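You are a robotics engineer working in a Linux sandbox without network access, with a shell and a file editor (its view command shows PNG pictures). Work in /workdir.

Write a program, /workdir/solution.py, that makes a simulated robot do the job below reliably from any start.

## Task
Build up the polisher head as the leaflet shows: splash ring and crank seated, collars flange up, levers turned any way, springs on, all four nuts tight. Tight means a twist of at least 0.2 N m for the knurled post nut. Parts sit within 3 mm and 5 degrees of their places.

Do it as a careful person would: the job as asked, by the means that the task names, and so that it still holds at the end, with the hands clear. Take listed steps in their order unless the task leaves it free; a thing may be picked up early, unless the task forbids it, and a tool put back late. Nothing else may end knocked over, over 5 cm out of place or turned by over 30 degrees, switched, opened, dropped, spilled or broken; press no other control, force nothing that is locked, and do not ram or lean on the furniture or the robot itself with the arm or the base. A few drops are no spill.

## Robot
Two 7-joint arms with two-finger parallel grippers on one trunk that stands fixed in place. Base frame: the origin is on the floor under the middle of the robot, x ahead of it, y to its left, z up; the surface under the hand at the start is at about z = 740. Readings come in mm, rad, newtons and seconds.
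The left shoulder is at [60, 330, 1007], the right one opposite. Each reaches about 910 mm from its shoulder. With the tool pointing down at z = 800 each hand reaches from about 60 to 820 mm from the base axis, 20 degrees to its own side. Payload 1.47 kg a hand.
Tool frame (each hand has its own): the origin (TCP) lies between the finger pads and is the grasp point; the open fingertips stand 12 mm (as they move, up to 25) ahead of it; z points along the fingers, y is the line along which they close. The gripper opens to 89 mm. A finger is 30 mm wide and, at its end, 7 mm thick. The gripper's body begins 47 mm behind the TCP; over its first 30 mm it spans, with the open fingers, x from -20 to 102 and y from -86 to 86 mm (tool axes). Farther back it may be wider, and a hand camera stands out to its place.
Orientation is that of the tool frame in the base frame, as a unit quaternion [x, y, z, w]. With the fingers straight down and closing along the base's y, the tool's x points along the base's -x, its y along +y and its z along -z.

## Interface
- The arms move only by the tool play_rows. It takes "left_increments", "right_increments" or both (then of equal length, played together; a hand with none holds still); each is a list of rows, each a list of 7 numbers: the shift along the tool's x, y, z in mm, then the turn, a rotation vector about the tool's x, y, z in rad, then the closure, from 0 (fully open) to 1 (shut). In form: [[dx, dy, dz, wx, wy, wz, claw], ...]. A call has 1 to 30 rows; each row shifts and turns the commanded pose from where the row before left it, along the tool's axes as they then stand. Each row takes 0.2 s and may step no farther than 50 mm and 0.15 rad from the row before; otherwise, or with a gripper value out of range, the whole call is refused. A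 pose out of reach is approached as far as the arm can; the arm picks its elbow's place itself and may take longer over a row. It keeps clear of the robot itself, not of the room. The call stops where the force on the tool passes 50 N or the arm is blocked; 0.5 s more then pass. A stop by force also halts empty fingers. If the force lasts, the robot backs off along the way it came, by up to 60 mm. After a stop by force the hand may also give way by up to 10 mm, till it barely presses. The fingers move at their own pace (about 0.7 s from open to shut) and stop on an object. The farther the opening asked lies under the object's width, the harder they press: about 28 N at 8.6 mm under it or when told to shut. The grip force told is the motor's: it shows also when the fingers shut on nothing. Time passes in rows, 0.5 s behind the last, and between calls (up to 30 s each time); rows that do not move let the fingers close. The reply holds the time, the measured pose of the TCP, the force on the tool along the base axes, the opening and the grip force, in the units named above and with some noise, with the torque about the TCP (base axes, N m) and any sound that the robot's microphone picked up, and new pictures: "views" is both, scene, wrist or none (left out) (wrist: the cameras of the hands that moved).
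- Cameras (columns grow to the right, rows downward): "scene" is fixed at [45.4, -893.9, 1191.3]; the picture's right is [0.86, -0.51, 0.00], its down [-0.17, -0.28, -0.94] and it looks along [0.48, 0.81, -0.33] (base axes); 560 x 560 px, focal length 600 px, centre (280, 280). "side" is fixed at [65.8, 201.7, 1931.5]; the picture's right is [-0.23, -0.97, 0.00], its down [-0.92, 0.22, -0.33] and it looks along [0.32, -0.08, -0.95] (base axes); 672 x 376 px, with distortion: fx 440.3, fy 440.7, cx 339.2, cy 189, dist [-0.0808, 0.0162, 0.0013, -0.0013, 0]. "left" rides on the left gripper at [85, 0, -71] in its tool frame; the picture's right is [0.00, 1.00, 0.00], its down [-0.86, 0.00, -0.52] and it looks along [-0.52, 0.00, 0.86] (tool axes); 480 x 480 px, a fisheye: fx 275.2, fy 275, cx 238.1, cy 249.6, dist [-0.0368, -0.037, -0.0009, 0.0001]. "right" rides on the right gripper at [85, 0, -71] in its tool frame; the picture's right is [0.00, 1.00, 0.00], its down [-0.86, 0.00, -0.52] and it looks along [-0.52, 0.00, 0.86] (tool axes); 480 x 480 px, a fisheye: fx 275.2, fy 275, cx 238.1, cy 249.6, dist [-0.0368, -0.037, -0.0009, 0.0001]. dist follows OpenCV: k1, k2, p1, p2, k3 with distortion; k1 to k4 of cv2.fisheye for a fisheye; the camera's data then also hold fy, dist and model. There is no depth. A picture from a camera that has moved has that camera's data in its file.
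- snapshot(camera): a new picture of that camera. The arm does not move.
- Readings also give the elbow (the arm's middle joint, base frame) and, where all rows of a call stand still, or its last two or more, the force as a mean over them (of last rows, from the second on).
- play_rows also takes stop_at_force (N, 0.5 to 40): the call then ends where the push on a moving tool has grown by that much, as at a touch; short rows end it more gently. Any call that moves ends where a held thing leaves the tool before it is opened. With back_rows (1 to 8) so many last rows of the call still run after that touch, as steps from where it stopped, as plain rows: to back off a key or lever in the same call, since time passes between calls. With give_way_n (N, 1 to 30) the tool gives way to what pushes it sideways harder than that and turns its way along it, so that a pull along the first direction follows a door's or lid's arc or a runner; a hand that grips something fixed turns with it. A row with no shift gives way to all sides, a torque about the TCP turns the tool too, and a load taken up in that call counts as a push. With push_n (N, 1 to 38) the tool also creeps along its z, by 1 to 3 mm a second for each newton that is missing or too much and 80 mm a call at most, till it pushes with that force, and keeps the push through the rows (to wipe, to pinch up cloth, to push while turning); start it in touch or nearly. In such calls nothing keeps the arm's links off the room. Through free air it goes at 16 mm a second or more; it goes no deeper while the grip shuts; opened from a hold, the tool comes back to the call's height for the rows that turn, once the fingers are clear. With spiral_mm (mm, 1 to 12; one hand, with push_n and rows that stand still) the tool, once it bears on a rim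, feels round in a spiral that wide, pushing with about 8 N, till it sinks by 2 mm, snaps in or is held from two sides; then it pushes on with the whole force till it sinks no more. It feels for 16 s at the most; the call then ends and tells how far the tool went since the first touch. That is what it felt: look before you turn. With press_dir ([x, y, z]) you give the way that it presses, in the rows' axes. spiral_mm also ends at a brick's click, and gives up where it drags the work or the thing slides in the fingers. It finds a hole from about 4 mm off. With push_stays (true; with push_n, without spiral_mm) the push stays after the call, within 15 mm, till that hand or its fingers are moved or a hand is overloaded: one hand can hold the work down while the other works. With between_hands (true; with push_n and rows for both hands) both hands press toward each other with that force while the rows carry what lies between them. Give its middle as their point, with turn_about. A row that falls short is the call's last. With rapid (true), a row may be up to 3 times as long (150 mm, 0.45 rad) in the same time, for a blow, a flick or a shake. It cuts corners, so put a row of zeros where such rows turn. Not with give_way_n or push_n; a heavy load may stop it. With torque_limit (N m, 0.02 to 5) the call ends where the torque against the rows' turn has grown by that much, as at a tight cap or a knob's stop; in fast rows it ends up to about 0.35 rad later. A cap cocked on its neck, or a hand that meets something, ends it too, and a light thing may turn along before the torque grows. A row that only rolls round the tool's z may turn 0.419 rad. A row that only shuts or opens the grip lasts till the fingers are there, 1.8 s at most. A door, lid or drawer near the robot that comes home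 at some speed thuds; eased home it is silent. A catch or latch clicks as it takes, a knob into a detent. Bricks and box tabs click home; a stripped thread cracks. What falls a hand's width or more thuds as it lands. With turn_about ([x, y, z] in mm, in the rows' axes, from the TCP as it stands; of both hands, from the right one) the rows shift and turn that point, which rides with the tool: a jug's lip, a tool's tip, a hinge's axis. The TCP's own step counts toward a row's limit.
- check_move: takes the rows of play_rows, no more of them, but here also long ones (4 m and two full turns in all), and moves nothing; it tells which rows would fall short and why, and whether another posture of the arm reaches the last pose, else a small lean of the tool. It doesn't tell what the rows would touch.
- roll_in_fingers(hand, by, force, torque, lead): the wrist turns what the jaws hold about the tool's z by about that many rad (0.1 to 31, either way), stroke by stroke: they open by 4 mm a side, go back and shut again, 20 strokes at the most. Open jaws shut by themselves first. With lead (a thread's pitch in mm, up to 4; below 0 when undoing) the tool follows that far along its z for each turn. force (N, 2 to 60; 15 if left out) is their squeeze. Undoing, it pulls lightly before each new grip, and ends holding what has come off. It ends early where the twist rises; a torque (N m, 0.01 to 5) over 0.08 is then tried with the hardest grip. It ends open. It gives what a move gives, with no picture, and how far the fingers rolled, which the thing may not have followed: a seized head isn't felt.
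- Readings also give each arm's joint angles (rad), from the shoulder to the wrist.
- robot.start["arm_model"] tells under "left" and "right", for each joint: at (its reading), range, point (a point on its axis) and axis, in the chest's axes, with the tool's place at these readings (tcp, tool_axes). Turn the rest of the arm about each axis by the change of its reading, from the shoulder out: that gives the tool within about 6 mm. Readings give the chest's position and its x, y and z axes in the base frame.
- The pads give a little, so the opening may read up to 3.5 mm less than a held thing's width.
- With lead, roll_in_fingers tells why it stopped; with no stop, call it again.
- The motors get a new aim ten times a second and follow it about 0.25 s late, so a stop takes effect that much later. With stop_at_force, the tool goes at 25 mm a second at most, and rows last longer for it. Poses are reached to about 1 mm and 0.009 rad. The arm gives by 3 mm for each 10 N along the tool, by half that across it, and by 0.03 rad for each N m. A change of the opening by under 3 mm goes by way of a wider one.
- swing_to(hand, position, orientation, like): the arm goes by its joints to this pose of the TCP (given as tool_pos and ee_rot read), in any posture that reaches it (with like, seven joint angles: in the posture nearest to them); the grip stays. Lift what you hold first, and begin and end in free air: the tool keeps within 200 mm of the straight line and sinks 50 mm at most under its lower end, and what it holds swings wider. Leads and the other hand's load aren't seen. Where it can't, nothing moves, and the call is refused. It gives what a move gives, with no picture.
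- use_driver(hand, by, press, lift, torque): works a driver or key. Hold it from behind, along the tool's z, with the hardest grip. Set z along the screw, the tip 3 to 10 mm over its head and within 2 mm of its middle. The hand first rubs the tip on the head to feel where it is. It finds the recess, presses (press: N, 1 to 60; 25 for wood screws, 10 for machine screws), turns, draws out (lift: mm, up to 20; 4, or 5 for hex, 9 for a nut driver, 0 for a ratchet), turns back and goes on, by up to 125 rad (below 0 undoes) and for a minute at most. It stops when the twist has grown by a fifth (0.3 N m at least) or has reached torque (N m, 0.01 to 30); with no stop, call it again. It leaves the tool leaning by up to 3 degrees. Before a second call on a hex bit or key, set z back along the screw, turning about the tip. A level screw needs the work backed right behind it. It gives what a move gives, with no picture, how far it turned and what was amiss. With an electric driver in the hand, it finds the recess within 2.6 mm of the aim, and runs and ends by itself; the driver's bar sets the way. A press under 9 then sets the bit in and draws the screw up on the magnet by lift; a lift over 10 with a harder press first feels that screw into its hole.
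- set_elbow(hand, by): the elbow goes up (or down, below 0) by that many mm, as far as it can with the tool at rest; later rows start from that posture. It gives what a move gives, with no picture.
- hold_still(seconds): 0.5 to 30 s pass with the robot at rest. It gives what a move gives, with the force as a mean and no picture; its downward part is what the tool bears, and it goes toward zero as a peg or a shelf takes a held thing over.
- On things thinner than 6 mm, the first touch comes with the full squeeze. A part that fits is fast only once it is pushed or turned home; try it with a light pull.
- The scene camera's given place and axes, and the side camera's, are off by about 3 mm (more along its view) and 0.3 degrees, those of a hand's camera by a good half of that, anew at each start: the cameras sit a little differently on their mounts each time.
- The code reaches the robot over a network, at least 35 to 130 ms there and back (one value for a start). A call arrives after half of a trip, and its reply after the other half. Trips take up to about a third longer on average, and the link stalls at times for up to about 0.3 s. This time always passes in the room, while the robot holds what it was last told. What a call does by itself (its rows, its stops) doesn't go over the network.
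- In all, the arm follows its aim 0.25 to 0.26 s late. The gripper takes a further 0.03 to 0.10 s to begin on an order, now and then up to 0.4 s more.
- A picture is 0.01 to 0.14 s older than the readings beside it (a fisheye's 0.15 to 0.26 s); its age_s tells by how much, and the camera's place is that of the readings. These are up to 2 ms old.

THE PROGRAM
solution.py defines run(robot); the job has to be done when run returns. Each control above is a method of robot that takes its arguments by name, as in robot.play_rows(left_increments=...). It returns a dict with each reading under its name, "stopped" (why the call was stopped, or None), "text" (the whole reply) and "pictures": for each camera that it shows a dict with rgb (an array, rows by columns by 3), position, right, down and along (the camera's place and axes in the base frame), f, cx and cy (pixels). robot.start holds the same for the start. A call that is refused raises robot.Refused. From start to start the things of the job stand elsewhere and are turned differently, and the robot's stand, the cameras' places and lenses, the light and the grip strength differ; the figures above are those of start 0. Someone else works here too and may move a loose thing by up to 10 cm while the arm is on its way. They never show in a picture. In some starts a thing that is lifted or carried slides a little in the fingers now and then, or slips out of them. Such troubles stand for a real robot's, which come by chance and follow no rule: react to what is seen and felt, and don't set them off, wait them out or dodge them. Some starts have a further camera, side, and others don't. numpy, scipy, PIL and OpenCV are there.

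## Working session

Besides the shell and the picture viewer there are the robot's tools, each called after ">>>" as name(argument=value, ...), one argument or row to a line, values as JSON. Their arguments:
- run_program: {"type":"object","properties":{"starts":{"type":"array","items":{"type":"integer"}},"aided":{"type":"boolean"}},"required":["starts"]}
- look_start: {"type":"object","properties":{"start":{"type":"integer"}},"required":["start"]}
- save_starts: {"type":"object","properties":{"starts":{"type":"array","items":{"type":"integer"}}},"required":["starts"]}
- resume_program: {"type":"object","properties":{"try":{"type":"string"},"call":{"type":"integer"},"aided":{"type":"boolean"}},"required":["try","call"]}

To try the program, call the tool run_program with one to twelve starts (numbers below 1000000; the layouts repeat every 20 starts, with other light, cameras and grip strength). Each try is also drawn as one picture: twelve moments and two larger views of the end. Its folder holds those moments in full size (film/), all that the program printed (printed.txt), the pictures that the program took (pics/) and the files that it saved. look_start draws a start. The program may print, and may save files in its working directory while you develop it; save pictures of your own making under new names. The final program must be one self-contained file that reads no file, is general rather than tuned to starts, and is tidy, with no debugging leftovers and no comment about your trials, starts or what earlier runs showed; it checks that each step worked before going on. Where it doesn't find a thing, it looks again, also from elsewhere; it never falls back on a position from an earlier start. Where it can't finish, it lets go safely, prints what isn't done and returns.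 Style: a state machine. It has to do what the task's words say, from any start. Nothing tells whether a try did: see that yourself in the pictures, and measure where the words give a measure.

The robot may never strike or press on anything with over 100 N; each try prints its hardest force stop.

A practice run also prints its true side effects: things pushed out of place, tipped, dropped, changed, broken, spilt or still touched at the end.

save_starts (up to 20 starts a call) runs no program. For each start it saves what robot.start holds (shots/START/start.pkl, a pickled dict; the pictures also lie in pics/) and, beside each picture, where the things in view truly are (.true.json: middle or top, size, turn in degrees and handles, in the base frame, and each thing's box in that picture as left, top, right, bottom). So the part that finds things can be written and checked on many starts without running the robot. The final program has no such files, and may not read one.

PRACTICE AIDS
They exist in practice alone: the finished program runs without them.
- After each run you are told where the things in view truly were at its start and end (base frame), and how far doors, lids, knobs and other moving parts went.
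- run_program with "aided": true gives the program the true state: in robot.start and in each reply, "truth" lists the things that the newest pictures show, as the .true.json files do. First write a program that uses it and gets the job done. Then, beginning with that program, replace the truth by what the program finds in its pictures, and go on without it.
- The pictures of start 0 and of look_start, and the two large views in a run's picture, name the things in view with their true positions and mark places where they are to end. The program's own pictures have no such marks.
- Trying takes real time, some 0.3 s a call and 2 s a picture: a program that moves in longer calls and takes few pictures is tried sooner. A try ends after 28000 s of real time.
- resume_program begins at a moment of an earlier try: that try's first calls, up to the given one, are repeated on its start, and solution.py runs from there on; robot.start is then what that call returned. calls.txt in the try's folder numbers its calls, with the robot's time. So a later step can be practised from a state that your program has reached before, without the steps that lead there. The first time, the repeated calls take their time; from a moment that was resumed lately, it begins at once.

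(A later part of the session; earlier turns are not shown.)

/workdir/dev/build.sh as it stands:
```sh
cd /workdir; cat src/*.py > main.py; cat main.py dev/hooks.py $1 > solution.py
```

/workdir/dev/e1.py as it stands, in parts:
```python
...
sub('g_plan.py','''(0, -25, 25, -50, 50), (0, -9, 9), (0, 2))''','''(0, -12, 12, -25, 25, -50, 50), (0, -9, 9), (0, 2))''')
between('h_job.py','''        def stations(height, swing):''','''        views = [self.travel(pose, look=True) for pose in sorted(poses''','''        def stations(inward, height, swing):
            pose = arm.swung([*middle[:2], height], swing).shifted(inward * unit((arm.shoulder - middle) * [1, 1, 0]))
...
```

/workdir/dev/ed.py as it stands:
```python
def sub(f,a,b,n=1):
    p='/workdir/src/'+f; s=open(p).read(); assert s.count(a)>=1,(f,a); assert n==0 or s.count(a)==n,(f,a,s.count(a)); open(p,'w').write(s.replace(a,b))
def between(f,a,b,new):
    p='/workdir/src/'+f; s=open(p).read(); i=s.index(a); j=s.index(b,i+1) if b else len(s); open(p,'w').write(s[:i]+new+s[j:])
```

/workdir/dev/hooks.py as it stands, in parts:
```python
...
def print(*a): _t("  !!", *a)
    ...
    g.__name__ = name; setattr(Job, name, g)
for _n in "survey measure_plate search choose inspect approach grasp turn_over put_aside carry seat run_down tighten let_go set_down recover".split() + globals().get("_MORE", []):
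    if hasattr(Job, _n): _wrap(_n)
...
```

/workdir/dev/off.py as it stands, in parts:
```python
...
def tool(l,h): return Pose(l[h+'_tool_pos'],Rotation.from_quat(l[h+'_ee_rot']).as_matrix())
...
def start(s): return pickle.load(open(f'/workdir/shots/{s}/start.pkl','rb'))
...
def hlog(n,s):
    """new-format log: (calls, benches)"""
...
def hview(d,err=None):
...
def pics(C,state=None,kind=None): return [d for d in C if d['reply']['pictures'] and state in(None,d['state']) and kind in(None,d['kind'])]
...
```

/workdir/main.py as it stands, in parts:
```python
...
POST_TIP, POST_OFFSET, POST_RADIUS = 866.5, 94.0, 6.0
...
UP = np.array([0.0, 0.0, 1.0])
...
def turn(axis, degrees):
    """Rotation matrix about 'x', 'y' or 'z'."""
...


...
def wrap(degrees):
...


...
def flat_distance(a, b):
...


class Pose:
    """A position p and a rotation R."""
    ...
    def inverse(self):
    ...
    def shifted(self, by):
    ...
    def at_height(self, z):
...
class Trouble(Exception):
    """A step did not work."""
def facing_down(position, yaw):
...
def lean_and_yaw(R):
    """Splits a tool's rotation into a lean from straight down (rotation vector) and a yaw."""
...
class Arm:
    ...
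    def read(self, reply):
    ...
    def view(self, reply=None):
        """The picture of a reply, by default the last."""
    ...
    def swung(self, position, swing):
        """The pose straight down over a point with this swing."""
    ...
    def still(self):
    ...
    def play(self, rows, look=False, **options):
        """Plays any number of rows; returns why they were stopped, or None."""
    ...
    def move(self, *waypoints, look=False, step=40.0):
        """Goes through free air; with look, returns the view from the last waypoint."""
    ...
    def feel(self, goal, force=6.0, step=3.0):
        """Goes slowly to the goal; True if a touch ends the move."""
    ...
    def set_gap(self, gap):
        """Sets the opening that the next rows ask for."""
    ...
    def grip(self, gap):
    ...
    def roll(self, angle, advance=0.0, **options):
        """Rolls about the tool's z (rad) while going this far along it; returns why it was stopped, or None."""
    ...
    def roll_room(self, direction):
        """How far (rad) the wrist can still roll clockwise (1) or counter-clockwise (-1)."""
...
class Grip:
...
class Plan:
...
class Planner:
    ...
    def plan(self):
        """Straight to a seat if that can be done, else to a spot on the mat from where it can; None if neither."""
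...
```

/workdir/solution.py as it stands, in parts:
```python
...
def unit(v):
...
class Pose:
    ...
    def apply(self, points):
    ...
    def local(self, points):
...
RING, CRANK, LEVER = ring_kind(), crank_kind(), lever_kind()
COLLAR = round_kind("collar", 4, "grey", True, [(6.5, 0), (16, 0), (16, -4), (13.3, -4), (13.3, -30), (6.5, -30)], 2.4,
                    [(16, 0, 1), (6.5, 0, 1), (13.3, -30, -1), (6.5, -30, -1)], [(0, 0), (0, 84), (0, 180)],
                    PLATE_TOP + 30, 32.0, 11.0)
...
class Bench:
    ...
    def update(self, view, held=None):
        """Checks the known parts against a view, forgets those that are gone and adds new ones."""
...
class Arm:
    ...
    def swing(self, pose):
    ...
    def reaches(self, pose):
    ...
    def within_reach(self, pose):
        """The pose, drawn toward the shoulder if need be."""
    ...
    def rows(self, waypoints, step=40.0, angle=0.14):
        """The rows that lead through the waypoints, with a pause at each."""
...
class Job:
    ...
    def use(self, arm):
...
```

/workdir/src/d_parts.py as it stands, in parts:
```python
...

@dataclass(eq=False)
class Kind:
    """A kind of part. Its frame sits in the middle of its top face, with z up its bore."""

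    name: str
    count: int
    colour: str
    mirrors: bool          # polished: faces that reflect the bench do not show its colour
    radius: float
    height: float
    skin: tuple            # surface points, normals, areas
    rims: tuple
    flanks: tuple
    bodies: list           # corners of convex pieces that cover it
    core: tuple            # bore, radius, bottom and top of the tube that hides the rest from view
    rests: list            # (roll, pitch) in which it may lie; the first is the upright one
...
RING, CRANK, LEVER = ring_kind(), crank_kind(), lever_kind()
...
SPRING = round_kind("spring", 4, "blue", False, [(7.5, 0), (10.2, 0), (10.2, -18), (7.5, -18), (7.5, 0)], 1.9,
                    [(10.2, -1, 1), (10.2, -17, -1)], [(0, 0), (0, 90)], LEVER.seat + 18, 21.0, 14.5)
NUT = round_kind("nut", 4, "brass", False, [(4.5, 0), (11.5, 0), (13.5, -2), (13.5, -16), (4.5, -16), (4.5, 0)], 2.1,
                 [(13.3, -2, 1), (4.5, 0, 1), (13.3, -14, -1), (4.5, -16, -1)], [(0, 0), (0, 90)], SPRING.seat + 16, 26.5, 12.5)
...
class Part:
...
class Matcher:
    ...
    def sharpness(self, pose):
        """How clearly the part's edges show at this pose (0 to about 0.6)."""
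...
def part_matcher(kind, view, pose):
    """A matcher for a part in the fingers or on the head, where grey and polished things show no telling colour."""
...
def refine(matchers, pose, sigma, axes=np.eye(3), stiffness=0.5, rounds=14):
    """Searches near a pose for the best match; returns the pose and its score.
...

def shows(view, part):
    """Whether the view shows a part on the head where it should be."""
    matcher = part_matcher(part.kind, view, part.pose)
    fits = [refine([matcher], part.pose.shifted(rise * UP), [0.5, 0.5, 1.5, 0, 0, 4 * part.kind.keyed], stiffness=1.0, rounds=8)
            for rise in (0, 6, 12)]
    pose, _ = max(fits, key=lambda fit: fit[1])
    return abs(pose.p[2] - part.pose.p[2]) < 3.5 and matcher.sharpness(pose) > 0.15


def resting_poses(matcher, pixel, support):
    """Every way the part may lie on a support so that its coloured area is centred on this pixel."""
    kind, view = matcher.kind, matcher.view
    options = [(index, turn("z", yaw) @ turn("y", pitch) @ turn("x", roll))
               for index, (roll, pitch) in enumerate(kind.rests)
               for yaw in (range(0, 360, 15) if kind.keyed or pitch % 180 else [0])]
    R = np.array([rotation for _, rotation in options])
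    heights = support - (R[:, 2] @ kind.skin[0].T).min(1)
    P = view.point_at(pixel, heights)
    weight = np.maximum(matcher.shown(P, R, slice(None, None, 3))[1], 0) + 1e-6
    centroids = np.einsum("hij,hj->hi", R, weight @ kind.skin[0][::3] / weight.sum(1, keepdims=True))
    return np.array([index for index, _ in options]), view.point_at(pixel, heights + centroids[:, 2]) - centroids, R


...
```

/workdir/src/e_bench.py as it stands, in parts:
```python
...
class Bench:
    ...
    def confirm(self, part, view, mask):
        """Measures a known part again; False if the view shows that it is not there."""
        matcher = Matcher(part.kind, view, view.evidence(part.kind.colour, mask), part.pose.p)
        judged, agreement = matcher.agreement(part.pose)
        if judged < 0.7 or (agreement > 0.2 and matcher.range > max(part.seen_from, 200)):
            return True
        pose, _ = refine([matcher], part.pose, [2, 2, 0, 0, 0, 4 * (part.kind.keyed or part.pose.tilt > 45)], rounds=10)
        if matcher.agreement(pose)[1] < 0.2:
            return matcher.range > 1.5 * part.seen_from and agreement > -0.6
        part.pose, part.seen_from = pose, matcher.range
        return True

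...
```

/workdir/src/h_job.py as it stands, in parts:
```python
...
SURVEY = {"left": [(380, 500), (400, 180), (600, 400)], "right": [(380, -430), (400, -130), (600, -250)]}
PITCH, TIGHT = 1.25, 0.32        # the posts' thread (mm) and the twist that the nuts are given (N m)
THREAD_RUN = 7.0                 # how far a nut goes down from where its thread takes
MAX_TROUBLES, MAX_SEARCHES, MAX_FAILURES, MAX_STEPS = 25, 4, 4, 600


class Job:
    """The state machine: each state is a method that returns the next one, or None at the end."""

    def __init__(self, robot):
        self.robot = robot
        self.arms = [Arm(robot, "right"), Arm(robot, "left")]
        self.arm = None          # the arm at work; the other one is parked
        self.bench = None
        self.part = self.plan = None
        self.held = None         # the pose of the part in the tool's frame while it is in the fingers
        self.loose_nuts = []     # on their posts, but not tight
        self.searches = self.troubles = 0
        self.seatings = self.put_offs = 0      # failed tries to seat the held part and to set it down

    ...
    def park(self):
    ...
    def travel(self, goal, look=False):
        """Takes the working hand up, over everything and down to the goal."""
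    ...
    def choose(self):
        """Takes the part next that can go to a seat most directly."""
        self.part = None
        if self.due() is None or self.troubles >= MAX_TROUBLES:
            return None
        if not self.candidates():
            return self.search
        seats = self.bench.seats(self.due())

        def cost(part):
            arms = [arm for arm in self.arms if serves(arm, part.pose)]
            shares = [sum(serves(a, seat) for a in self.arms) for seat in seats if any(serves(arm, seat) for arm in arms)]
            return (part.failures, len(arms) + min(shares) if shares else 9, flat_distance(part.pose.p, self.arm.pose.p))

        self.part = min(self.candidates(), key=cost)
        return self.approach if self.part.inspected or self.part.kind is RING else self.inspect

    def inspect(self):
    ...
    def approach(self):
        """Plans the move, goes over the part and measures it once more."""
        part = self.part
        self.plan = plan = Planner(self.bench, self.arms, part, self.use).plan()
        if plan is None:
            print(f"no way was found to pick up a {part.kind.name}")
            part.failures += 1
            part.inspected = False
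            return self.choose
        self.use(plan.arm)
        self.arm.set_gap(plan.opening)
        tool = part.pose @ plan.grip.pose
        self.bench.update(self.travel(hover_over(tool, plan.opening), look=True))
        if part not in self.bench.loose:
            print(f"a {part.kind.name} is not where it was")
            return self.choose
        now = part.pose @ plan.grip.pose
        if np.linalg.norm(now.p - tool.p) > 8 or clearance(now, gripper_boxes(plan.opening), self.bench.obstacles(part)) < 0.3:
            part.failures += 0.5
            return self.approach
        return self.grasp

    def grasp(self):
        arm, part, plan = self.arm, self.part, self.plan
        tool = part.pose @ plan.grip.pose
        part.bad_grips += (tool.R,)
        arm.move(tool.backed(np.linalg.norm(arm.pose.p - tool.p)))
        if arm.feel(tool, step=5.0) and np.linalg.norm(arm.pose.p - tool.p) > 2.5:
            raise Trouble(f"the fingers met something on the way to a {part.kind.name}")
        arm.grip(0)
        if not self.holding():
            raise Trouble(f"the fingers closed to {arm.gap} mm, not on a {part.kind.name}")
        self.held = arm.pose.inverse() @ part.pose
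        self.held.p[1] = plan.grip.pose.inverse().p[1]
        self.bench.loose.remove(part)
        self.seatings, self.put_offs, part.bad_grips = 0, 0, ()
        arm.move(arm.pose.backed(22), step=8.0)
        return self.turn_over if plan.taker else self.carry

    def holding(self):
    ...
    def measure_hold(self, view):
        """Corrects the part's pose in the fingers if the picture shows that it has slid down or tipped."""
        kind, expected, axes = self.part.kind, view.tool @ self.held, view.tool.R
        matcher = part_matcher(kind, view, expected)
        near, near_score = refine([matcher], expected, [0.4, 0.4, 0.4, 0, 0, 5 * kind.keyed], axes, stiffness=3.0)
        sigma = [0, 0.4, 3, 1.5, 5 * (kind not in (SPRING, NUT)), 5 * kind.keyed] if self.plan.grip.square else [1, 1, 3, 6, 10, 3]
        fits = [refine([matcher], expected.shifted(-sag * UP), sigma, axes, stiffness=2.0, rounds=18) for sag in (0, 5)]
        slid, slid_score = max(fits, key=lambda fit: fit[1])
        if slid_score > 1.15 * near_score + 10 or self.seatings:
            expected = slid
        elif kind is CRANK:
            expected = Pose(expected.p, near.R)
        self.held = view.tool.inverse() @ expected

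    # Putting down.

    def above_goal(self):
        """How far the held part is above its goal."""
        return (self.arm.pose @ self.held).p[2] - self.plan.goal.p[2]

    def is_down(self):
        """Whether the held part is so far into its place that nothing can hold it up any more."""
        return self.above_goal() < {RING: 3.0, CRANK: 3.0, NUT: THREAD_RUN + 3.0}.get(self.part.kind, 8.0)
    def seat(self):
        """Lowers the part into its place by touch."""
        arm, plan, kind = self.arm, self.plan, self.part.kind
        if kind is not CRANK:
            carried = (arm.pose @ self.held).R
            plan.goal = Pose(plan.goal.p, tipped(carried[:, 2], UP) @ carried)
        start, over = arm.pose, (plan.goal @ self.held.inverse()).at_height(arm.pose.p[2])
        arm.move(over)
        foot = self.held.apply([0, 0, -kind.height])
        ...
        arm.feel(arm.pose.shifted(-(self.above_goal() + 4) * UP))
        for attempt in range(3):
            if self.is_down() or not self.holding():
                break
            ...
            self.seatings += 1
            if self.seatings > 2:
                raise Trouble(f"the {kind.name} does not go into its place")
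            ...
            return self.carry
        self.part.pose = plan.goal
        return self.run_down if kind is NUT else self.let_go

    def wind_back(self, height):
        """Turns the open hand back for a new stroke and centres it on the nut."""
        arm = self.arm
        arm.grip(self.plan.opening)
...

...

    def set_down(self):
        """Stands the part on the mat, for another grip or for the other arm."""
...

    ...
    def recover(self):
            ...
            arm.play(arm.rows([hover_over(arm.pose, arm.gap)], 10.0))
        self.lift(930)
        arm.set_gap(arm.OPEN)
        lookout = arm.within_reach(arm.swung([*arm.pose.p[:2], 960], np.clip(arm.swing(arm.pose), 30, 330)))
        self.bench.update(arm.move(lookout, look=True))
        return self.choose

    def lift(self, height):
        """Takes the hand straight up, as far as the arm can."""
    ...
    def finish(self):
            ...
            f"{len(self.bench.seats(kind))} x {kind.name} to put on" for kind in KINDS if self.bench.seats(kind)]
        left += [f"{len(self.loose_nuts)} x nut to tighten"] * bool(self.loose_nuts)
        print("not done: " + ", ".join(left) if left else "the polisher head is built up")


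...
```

```bash
cd /workdir/dev && cat > e2.py <<'E'
from ed import *
sub('e_bench.py','''        part.pose, part.seen_from = pose, matcher.range
        return True''','''        part.inspected &= flat_distance(pose.p, part.pose.p) < 6
        part.pose, part.seen_from = pose, matcher.range
        return True''')
sub('h_job.py','''        if part not in self.bench.loose:
            print(f"a {part.kind.name} is not where it was")
            return self.choose
''','''        if part not in self.bench.loose or not part.inspected:
            print(f"a {part.kind.name} is not where it was")
            self.troubles += 0.5
            return self.choose
''')
sub('h_job.py','''        return self.approach if self.part.inspected or self.part.kind is RING else self.inspect
''','''        self.part.inspected |= self.part.kind is RING
        return self.approach if self.part.inspected else self.inspect
''')
between('d_parts.py','def shows(view, part):','def resting_poses','''def shows(view, part):
    """Whether the view shows a part on the head where it should be."""
    kind, matcher = part.kind, part_matcher(part.kind, view, part.pose)
    sigma = [1, 1, 1.5, 1, 1, 0] if kind is RING else [0.5, 0.5, 1.5, 0, 0, 4 * kind.keyed]
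    fits = [refine([matcher], part.pose.shifted(rise * UP), sigma, stiffness=1.0, rounds=10) for rise in (0, 4, 8, 12)]
    pose, _ = max(fits, key=lambda fit: fit[1])
    return abs(pose.p[2] - part.pose.p[2]) < 3.5 and pose.tilt < 1.5 and matcher.sharpness(pose) > 0.15


''')
between('h_job.py','''        sigma = [0, 0.4, 3, 1.5, 5 *''','''    # Putting down.''','''        sigma = {RING: [0, 0.4, 3, 0, 0, 0], SPRING: [0, 0.4, 3, 1.5, 0, 0], NUT: [0, 0.4, 3, 1.5, 0, 0]}.get(
            kind, [0, 0.4, 3, 1.5, 5, 5 * kind.keyed]) if self.plan.grip.square else [1, 1, 3, 6, 10, 3]
        starts = [expected, expected.shifted(-5 * UP)]
        if kind is CRANK:
            starts += [expected @ Pose(R=turn("z", yaw)) for yaw in (-90, -60, -30, 30, 60, 90)]
        fits = [refine([matcher], start, sigma, axes, stiffness=2.0, rounds=18) for start in starts]
        slid, slid_score = max(fits, key=lambda fit: fit[1])
        if slid_score > 1.15 * near_score + 10 or self.seatings:
            expected = slid
        elif kind is CRANK:
            expected = Pose(expected.p, near.R)
        self.held = view.tool.inverse() @ expected

''')
between('h_job.py','''        for attempt in range(3):
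            if self.is_down()''','''        if not self.holding():
            raise Trouble(f"the {kind.name} slipped")
        if not self.is_down():''','''        for angle in (0.15, -0.3, 0.15) if kind is CRANK and self.seatings else ():
            if not self.is_down():
                arm.play([[0, 0, 0, 0, 0, angle / 12, arm.claw]] * 12, push_n=8, torque_limit=0.15)
        height = np.inf
        while self.holding() and not self.is_down() and arm.pose.p[2] < height - 3.5:
            height = arm.pose.p[2]
            arm.play([arm.still()] * 2, push_n=9, spiral_mm=2.5 + 0.8 * self.seatings)
''')
sub('h_job.py','''            if self.seatings > 2:''','''            if self.seatings > 3:''')
sub('h_job.py','''        self.part.pose = plan.goal
        return self.run_down if kind is NUT else self.let_go
''','''        self.part.pose = plan.goal
        if kind is NUT:
            self.held, self.thread = None, Thread(arm.pose.p[2])
            return self.run_down
        return self.let_go
''')
between('h_job.py','''    def wind_back(self, height):''','''    def set_down(self):''','''    def wind_back(self):
        """Turns the open hand back for a new stroke and centres it on the nut."""
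        arm = self.arm
        arm.grip(self.plan.opening)
        arm.roll(-arm.roll_room(-1))
        arm.move(facing_down([*self.part.pose.p[:2], self.thread.height], lean_and_yaw(arm.pose.R)[1]))

    def run_down(self):
        """Spins the nut down its thread with long strokes of the wrist."""
        arm, thread = self.arm, self.thread
        while thread.turned < MAX_RUN:
            arm.grip(0)
            if not self.holding():
                self.thread = None
                raise Trouble("the nut did not stay on its post")
            angle, before = max(arm.roll_room(1), 0.1), arm.wrist
            stopped = arm.roll(angle, angle * PITCH / (2 * np.pi) + (thread.turned < 6), torque_limit=0.16)
            thread.turned += abs(arm.wrist - before) + 0.1
            self.wind_back()
            if stopped and thread.turned > MIN_RUN:
                break
        return self.tighten

    def tighten(self):
        """Turns the nut with the hardest grip as far as the fingers hold, and makes sure that it bears the twist."""
        arm = self.arm
        for torque in (2 * TIGHT, TIGHT, TIGHT, TIGHT):
            arm.read(self.robot.roll_in_fingers(hand=arm.name, by=1.5, torque=torque, lead=PITCH))
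            if "torque asked" in (arm.reply["stopped"] or ""):
                self.thread.tight = True
                return self.let_go
            self.wind_back()
        return self.run_down if self.thread.turned < MAX_RUN else self.let_go

    def return_to_nut(self):
        """Comes back, with the arm set straight, to a nut that is on its post but not tight."""
        arm, thread = self.arm, self.thread
        self.park()
        arm.set_gap(self.plan.opening)
        self.travel(arm.swung([*self.part.pose.p[:2], thread.height + 30], 180))
        arm.feel(arm.pose.at_height(thread.height))
        return self.run_down

    def let_go(self):
        """Opens the fingers, draws back and sees, or else feels, that the part stays in its place."""
        arm, part, thread = self.arm, self.part, self.thread
        arm.grip(self.plan.opening)
        self.held = self.thread = None
        down = arm.pose
        clear = down.at_height(max(down.p[2] + 30, POST_TIP + 40 if part.kind.count == 4 else 0))
        if not shows(arm.move(clear, step=15.0, look=True), part):
            arm.feel(down, step=5.0)
            arm.grip(0)
            there = self.holding() and arm.pose.p[2] < down.p[2] + 3
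            if there and part.kind is RING and self.seatings < 2:
                # Feeling at the rim does not tell whether the far side is down.
                self.held, self.seatings = self.plan.grip.pose.inverse(), self.seatings + 1
                return self.carry
            arm.grip(self.plan.opening)
            arm.move(clear, step=15.0)
            if not there:
                raise Trouble(f"the {part.kind.name} did not stay in its place")
        self.bench.placed.append(part)
        self.loose_nuts += bool(thread and not thread.tight)
        print(f"the {part.kind.name} is in place")
        self.searches = 0
        return self.choose

''')
sub('h_job.py','''        self.loose_nuts = []     # on their posts, but not tight
        self.searches = self.troubles = 0
''','''        self.thread = None       # of the nut that is being run down
        self.searches = self.troubles = self.loose_nuts = 0
''')
sub('h_job.py','''[f"{len(self.loose_nuts)} x nut to tighten"]''','''[f"{self.loose_nuts} x nut to tighten"]''')
sub('h_job.py','''PITCH, TIGHT = 1.25, 0.32        # the posts' thread (mm) and the twist that the nuts are given (N m)
THREAD_RUN = 7.0                 # how far a nut goes down from where its thread takes
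''','''PITCH, TIGHT = 1.25, 0.22        # the posts' thread (mm) and the twist that a nut has to bear (N m)
THREAD_RUN = 7.0                 # how far a nut goes down from where its thread takes
MIN_RUN, MAX_RUN = 25.0, 70.0    # the turn (rad) within which it has to come home
''')
sub('h_job.py','''class Job:
''','''@dataclass
class Thread:
    """A nut's way down its post."""

    start: float         # height of the hand where the thread took
    turned: float = 0.0
    tight: bool = False

    @property
    def height(self):
        return self.start - min(self.turned * PITCH / (2 * np.pi), THREAD_RUN)


class Job:
''')
sub('h_job.py','''        self.lift(930)
        arm.set_gap(arm.OPEN)
''','''        self.lift(930)
        if self.thread:
            return self.return_to_nut
        arm.set_gap(arm.OPEN)
''')
E
python e2.py; sed -i 's/run_down tighten let_go/run_down tighten return_to_nut let_go/' hooks.py; sh build.sh; cat > t26.py <<'E'
# in-hand crank yaw with wrong priors
from off import *
import sys,time
class J(Job):
    def __init__(s): pass
for run in (20,21):
  for f in sorted(glob.glob(f'/workdir/runs/{run:03d}_start*')):
    s=int(f.split('start')[1]); C,B=hlog(run,s)
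    for d in pics(C,'carry','crank')[:1]:
        v=hview(d);T=[t for t in d['reply']['truth'] if 'crank' in t['name']][0];out=''
        for off in (0,12,25,45,-70):
            j=J();j.part=Part(CRANK,Pose());j.plan=Plan(None,Grip(None,56,True),0,None,True);j.seatings=0
            e=v.tool@Pose(*d['held']);e=Pose(e.p,turn('z',T['yaw']+90+off-e.yaw)@e.R);j.held=v.tool.inverse()@e
            j.measure_hold(v);out+=' %4.0f'%wrap((v.tool@j.held).yaw-T['yaw']-90)
        print(run,s,out)
E
python t26.py
```

```text
20 1     1    2    1    1   -2
20 10    -2    1    3   -9   -9
20 11     1    3   -1    3   -1
20 13     0    1    0    1   -0
20 15     0    1   -0    0   -1
20 16    -0    3    5    2   -0
20 17    -1    3    3   -7   -5
20 19     0    3   -0    3   -0
20 2    -2   -0    3   -0   -2
20 3    -1    2    3   -2   -1
20 8     0    5    9    6   -6
21 1     1    5    2    5   -1
21 14    -1    2   -2   -5   -2
21 3    -2    1    5   -8   -8
21 9    -1    2   -2   -2   -2
```

```bash
cd /workdir && cat src/b_view.py && sed -n 1,119p src/c_fixtures.py | head -125
```

```text
# ---------------------------------------------------------------- pictures

def ramp(value, low, high):
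    return np.clip((value - low) / (high - low), 0.0, 1.0)


def lookup(image, uv, interpolation=cv2.INTER_LINEAR):
    """Samples an image at an array of pixel positions; outside it reads zero."""
    flat = np.ascontiguousarray(uv, np.float32).reshape(-1, 2)
    padded = np.concatenate([flat, np.zeros((-len(flat) % 1024, 2), np.float32)]).reshape(-1, 1024, 2)
    values = cv2.remap(image, padded, None, interpolation)
    return values.reshape((-1,) + image.shape[2:])[:len(flat)].reshape(uv.shape[:-1] + image.shape[2:])


def grown(mask, pixels):
    return cv2.dilate(np.uint8(mask), cv2.getStructuringElement(cv2.MORPH_ELLIPSE, (2 * pixels + 1,) * 2)) > 0


def fingertip(gap):
    """How far the fingertips stand ahead of the TCP at this opening."""
    return float(np.interp(gap, [0, 20, 40, 56, 70, 80, 89], [24.5, 24.6, 23.5, 21.6, 18.8, 15.8, 12.0]))


class View:
    """A hand camera's fisheye picture, with its colours sorted against the green mat."""

    def __init__(self, picture, tool, gap, mount_error=(0.0, 0.0, 0.0)):
        self.rgb = picture["rgb"]
        self.tool, self.gap = tool, gap
        u, _, vt = np.linalg.svd(np.array([picture["right"], picture["down"], picture["along"]], float).T)
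        self.pose = Pose(np.array(picture["position"], float) + tool.R @ mount_error, u @ vt)
        self.focal = np.array([picture["f"], picture.get("fy", picture["f"])], np.float32)
        self.centre = np.array([picture["cx"], picture["cy"]], np.float32)
        self.dist = [float(k) for k in picture["dist"]]

    def _spread(self, theta):
        k, t2 = self.dist, np.minimum(theta * theta, 1.4)
        return 1 + t2 * (k[0] + t2 * (k[1] + t2 * (k[2] + t2 * k[3])))

    def pixels(self, q):
        """The pixels of points given in the camera's frame."""
        r = np.sqrt(q[..., 0] ** 2 + q[..., 1] ** 2) + 1e-6
        theta = np.arctan2(r, q[..., 2])
        return q[..., :2] * (theta * self._spread(theta) / r)[..., None] * self.focal + self.centre

    def project(self, points):
        return self.pixels(self.pose.local(points))

    def point_at(self, uv, z):
        """Where the ray through a pixel is at height z (one height or several)."""
        offset = (np.asarray(uv) - self.centre) / self.focal
        theta = radius = np.linalg.norm(offset)
        for _ in range(8):
            theta = radius / self._spread(theta)
        ray = self.pose.R @ np.r_[unit(offset) * np.sin(theta), np.cos(theta)]
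        return self.pose.p + np.multiply.outer((z - self.pose.p[2]) / min(ray[2], -1e-3), ray)

    def mask_of(self, bodies, grow=0):
        """The pixels that convex bodies, each given by its corners, cover."""
        mask = np.zeros(self.rgb.shape[:2], np.uint8)
        for corners in bodies:
            triangles = corners[ConvexHull(corners).simplices]
            steps = int(np.ptp(corners, axis=0).max() / 25) + 1
            outlines = np.linspace(triangles, np.roll(triangles, -1, 1), steps, endpoint=False, axis=2)
            for outline in np.round(self.project(outlines)).astype(np.int32):
                cv2.fillPoly(mask, [outline.reshape(-1, 2)], 1)
        return grown(mask, grow)

    def lit(self):
        """1 inside the lens circle and above the gripper's body."""
        rows, columns = np.indices(self.rgb.shape[:2]) - self.centre[::-1, None, None]
        return np.float32((np.hypot(columns, rows) < 0.97 * self.focal[0]) & (rows < 0.55 * self.focal[1]))

    def fingers(self, grow):
        half, tip = self.gap / 2, fingertip(self.gap)
        return self.mask_of([self.tool.apply(box_corners(half_x, (y1 - y0) / 2, z0, z1) + [0, side * (half + (y0 + y1) / 2), 0])
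                             for side in (-1, 1) for half_x, y0, y1, z0, z1 in (
                                 (15, 0, 7.5, tip - 40, tip - 0.5), (11, 0, 15, tip - 52, tip - 10),
                                 (11, 0, 45, tip - 64, tip - 45))], grow)

    def clear(self):
        """1 where the room is seen: inside the lens circle and not behind the gripper."""
        return self.lit * ~self.fingers(2)

    def _tints(self):
        """Log ratios of red and of blue to green, less those of the mat."""
        rgb = cv2.GaussianBlur(np.float32(self.rgb), (0, 0), 0.5) + 4
        red, blue = np.log(rgb[..., 0] / rgb[..., 1]), np.log(rgb[..., 2] / rgb[..., 1])
        green = (red < -0.25) & (blue < 0.05) & (blue > -0.35) & (rgb[..., 1] > 45) & (self.clear > 0)
        mat = [np.median(c[green]) for c in (red, blue)] if green.sum() > 300 else [-0.46, -0.13]
        return red - mat[0], blue - mat[1]

    def colour(self, name):
        """How much each pixel looks like mat, grey, wood, brass or blue (0 to 1)."""
        red, blue = self._tints
        cool = blue - 0.37 * red
        if name == "mat":
            return (1 - ramp(red, 0.1, 0.3)) * (1 - ramp(np.abs(blue), 0.1, 0.22))
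        if name == "grey":
            return ramp(red, 0.08, 0.34) * ramp(cool, -0.2, -0.1) * (1 - ramp(cool, 0.14, 0.26))
        if name == "blue":
            return ramp(cool, 0.12, 0.36)
        brass = 1 - ramp(blue - 0.14 * ramp(np.float32(self.rgb[..., 1]), 215, 250), -0.3, -0.14)
        return brass if name == "brass" else ramp(red, 0.3, 0.5) * (1 - ramp(cool, -0.2, -0.1)) * (1 - brass)

    def evidence(self, name, within=1.0):
        """From -1 (not that colour) to 1 (that colour); 0 where nothing can be told."""
        return np.float32((2 * self.colour(name) - 1) * self.clear * within)

    def slopes(self):
        """The structure tensor (xx, xy, yy) of the picture's brightness steps."""
        image = cv2.GaussianBlur(np.sqrt(np.float32(self.rgb)), (0, 0), 0.6)
        dx, dy = (cv2.Scharr(image, -1, *order, scale=1 / 32) for order in ((1, 0), (0, 1)))
        return np.stack([(a * b).sum(2) for a, b in ((dx, dx), (dx, dy), (dy, dy))], -1)

    def find_edges(self, points, tangents, reach):
        """Looks across the projected curve for the strongest colour step near each of its points.

        Returns the pixels found, the directions searched and the strength of each step.
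        """
        uv = self.project(points)
        along = unit(self.project(points + 0.1 * tangents) - uv)
        across = np.stack([along[:, 1], -along[:, 0]], 1)
        steps = np.arange(-reach - 1, reach + 1.01, 0.5)
        profile = lookup(np.float32(self.rgb), uv[:, None] + across[:, None] * steps[:, None], cv2.INTER_CUBIC)
        slope, steps = np.linalg.norm(profile[:, 2:] - profile[:, :-2], axis=2), steps[1:-1]
        best = np.argmax((slope * np.exp(-0.5 * (steps / reach) ** 2))[:, 1:-1], 1) + 1
        before, peak, after = (slope[np.arange(len(best)), best + i] for i in (-1, 0, 1))
        shift = steps[best] + 0.5 * np.clip(0.5 * (before - after) / np.minimum(before - 2 * peak + after, -1e-6), -1, 1)
        return uv + across * shift[:, None], across, peak


def fit_edges(views, curves, start, sigma, reaches=(4, 3, 2, 2), masked=True):
    """Adjusts parameters until model curves lie on the edges in the pictures.

    curves(x, view) gives the points and tangents; sigma says how far each parameter is expected
    to be from start. Returns the parameters and the share of points that lie on an edge.
    """
    start = x = np.array(start, float)
    share = 0.0
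    for reach in reaches:
        found = []
        for view in views:
            points, tangents = curves(x, view)
            uv, across, strength = view.find_edges(points, tangents, reach)
            seen = lookup(view.clear, uv) > 0.5 if masked else np.ones(len(uv), bool)
            found.append((view, uv, across, ramp(strength, 4, 14) * seen, seen))

        def misses(x):
            return np.concatenate([((v.project(curves(x, v)[0]) - uv) * across).sum(1) for v, uv, across, _, _ in found])

        weight = np.concatenate([f[3] for f in found])
        x = least_squares(lambda x: np.r_[misses(x) * weight, 0.5 * (x - start) / sigma], x,
                          loss="soft_l1", f_scale=0.3, x_scale=sigma, max_nfev=12).x
        seen = np.concatenate([f[4] for f in found])
        share = float(((np.abs(misses(x)) < 1.0) & (weight > 0.4)).sum() / max(seen.sum(), 0.4 * len(seen)))
    return x, share


# ---------------------------------------------------------------- finding the fixtures

def mount_error(views):
    """How far a hand camera sits from its stated place (tool axes), from the open fingers' outline."""
    points, tangents = joined(*[segment(*np.array(ends) * [1, side, 1], count) for side in (-1, 1) for ends, count in (
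        (((11, 44.35, 10.8), (-11, 44.35, 10.8)), 14),
        (((-14.6, 44.35, 8), (-14.6, 44.35, -16)), 14),
        (((15, 47.3, 10.5), (15, 50.3, 10.5)), 10),
        (((15, 51.8, 10), (15, 51.8, 3)), 10))])

    def curves(x, view):
        return view.tool.apply(points - x), tangents @ view.tool.R.T

    return fit_edges(views, curves, np.zeros(3), np.full(3, 3.0), reaches=(9, 7, 4, 2, 2), masked=False)


class Chart:
    """The bench seen from straight above, at one height."""

    CELL = 4.0
    X, Y = np.meshgrid(np.arange(120.0, 1000.0, CELL), np.arange(-800.0, 900.0, CELL), indexing="ij")

    def __init__(self, views, z, colours):
        """Each colour's layer runs from -1 (not shown there) to 1 (shown); it is 0 where no view sees."""
        self.points = np.stack([self.X, self.Y, np.full_like(self.X, z)], -1)
        shown, seen = dict.fromkeys(colours, 0.0), 0.01
        for view in views:
            uv, weight = view.project(self.points), unit(view.pose.p - self.points)[..., 2] ** 4
            seen = seen + weight * lookup(view.clear, uv)
            for colour in colours:
                shown[colour] = shown[colour] + weight * lookup(view.evidence(colour), uv)
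        self.layers = {colour: np.float32(shown[colour] / seen) for colour in colours}

    def best_match(self, stencils, reach, yaws, allowed=True):
        """The level pose at which stencils {colour: weight(x, y)} fit best, and how well (-1 to 1)."""
        cells = int(reach / self.CELL)
        offsets = self.CELL * np.stack(np.mgrid[-cells:cells + 1, -cells:cells + 1], -1)
        best = (None, -np.inf)
        for yaw in yaws:
            x, y = np.moveaxis(offsets @ turn("z", yaw)[:2, :2], -1, 0)
            kernels = {colour: np.float32(stencil(x, y)) for colour, stencil in stencils.items()}
            score = sum(cv2.filter2D(self.layers[colour], -1, kernel / kernel.sum(), borderType=cv2.BORDER_CONSTANT)
                        for colour, kernel in kernels.items()) * allowed / len(kernels)
            cell = np.unravel_index(np.argmax(score), score.shape)
            if score[cell] > best[1]:
                best = (Pose(self.points[cell], turn("z", yaw)), float(score[cell]))
        return best


def band(value, low, high):
    return (value > low) & (value < high)


def find_plate(views):
    """The plate's pose (at the middle of its top), to a few mm."""
    def edge(x, y):
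        return np.maximum(np.abs(x), np.abs(y)) - PLATE_HALF

    pose, score = Chart(views, PLATE_TOP, ("grey", "mat")).best_match(
        {"grey": lambda x, y: band(edge(x, y), -40, 0), "mat": lambda x, y: band(edge(x, y), 0, 15)},
        190, np.arange(-45, 45, 3.0))
    return pose if score > 0.5 else None


def refine_plate(views, plate):
    """The plate's exact pose from its four edges; None if they are not where expected."""
    def curves(x, _):
        half = PLATE_HALF + x[3]
        points, tangents = joined(*[segment(*np.array([[half, -70, 0], [half, 70, 0]]) @ turn("z", a), 30)
                                    for a in (0, 90, 180, 270)])
        R = turn("z", x[2])
        return points @ R.T + [x[0], x[1], PLATE_TOP], tangents @ R.T

    x, share = fit_edges(views, curves, [*plate.p[:2], plate.yaw, 0], [5, 5, 3, 0.5], reaches=(9, 5, 3, 2))
    return Pose([x[0], x[1], PLATE_TOP], turn("z", x[2])) if share > 0.5 else None


def find_strip(views):
    """The wooden peg strip's pose (at the middle of its top); None if there is none."""
    def edge(x, y):
        return np.maximum(np.abs(x) - STRIP_HALF[0], np.abs(y) - STRIP_HALF[1])

    strip, score = Chart(views, STRIP_TOP, ("wood", "mat")).best_match(
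        {"wood": lambda x, y: edge(x, y) < 0, "mat": lambda x, y: band(edge(x, y), 0, 15)}, 160, np.arange(-90, 90, 3.0))
    if score < 0.4:
        return None

    def curves(x, view):
        pose, parts = Pose([x[0], x[1], STRIP_TOP], turn("z", x[2])), []
        eye = Pose(strip.p, strip.R).local(view.pose.p)
        for axis, side in itertools.product((0, 1), (-1, 1)):
            ends = np.zeros((2, 3))
            ends[:, axis], ends[:, 1 - axis] = side * STRIP_HALF[axis], np.array([-0.9, 0.9]) * STRIP_HALF[1 - axis]
            ends[:, 2] = BENCH - STRIP_TOP if side * eye[axis] > STRIP_HALF[axis] else 0
            parts.append(segment(*pose.apply(ends), 24 - 14 * axis))
        return joined(*parts)

    near = sorted(views, key=lambda v: np.linalg.norm(v.pose.p - strip.p))[:3]
    x, _ = fit_edges(near, curves, [*strip.p[:2], strip.yaw], [3, 3, 1.5], reaches=(5, 3, 2))
    return Pose([x[0], x[1], STRIP_TOP], turn("z", x[2]))


def find_leaflet(chart, plate):
    """The pose of the middle of the leaflet's lower edge, x pointing behind it; None if there is none."""
    pose, score = chart.best_match(
        {"grey": lambda x, y: band(x, 0, 16) & (np.abs(y) < LEAFLET_HALF),
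         "mat": lambda x, y: band(x, -16, 0) & (np.abs(y) < LEAFLET_HALF)
         | band(x, -16, 20) & band(np.abs(y) - LEAFLET_HALF, 8, 50)},
        280, np.arange(-30, 30, 1.0), chart.X > plate.p[0] + PLATE_HALF)
    return pose if score > 0.4 else None


def find_outline(chart):
    """The corners of the green mat."""
    _, labels, stats, _ = cv2.connectedComponentsWithStats(np.uint8(chart.layers["mat"] > 0.5), connectivity=4)
    points = chart.points[labels == 1 + np.argmax(stats[1:, cv2.CC_STAT_AREA])]
    return points[ConvexHull(points[:, :2]).vertices]
```

```bash
cd /workdir/dev && cat > x4.py <<'E'

# ---- drop parts over the plate and record views
_carry = Job.carry
_X = dict(script=None, rng=None)
def _due(self):
    return _X["script"][0][0] if _X["script"] else None
def _record(self, kind):
    arm, plate = self.arm, self.bench.plate
    _S["state"] = "plate_view"
    self.use(min(self.arms, key=lambda arm: flat_distance(arm.shoulder, plate.p))); arm = self.arm
    arm.set_gap(arm.OPEN)
    T = {}
    for pose in sorted((facing_down([*plate.p[:2], 950], plate.yaw + yaw) for yaw in (-90, 90)), key=lambda p: abs(arm.swing(p) - arm.swing(arm.pose))):
        v = self.travel(pose, look=True)
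        for t in arm.reply["truth"]: T[tuple(t["centre"])] = t
    on = [t for t in T.values() if kind and kind.name in t["name"] and flat_distance(t["centre"], plate.p) < 200 and tuple(t["centre"]) not in _X.setdefault("seen", set())]
    _X.setdefault("seen", set()).update(T)
    print("dropped", kind and kind.name, [(plate.local(t["centre"]).round().tolist(), t["tilt"]) for t in on])
    _S["state"] = "close_view"
    for t in on[:1]:
        if t["centre"][2] > 780:
            pose = arm.swung([*t["centre"][:2], 930], np.clip(arm.swing(arm.pose), 30, 330))
            for y in (-60, 60): self.travel(arm.within_reach(pose @ Pose([0, y, 0])), look=True)
def _carry2(self):
    kind, drop = _X["script"][0]
    if not drop or self.part.kind is not kind: return _carry(self)
    arm, rng = self.arm, _X["rng"]
    for _ in range(50):
        spot = self.bench.plate.apply([*rng.uniform(-100, 100, 2), 0]); d = unit((spot - arm.pose.p) * [1, 1, 0])
        a, b = (arm.swung([*(spot + k * d)[:2], 925], np.clip(arm.swing(arm.pose), 40, 320)) for k in (-75, 45))
        if arm.reaches(a) and arm.reaches(b): break
    else: return _carry(self)
    self.travel(a); arm.set_gap(arm.gap + 30); arm.play(arm.rows([b]) + [arm.still()] * 5)
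    self.held = None; _X["script"].pop(0)
    _record(self, kind)
    return self.choose
_let_go = Job.let_go
def _let_go2(self):
    r = _let_go(self)
    if r == self.choose:
        _X["script"].pop(0)
        if self.part.kind in (CRANK, RING): _record(self, None)
    return r
Job.due, Job.carry, Job.let_go = _due, _carry2, _let_go2
_run0 = run
def run(robot):
    seed = int(abs(robot.start["left_tool_pos"][0] * 10)); _X["rng"] = np.random.default_rng(seed)
    _X["script"] = [(RING, 0), (CRANK, seed % 4 == 0), (COLLAR, 0), (COLLAR, 1), (LEVER, 1), (SPRING, 1), (COLLAR, 1), (LEVER, 1), (NUT, 1)]
    _run0(robot)
E
sh build.sh dev/x4.py; cd ..; python -c "import ast;ast.parse(open('solution.py').read())"; df -h /workdir | tail -1; du -sh runs
```

```text
/dev/vda        252G  3.7G   78G   5% /
2.2G	runs
```

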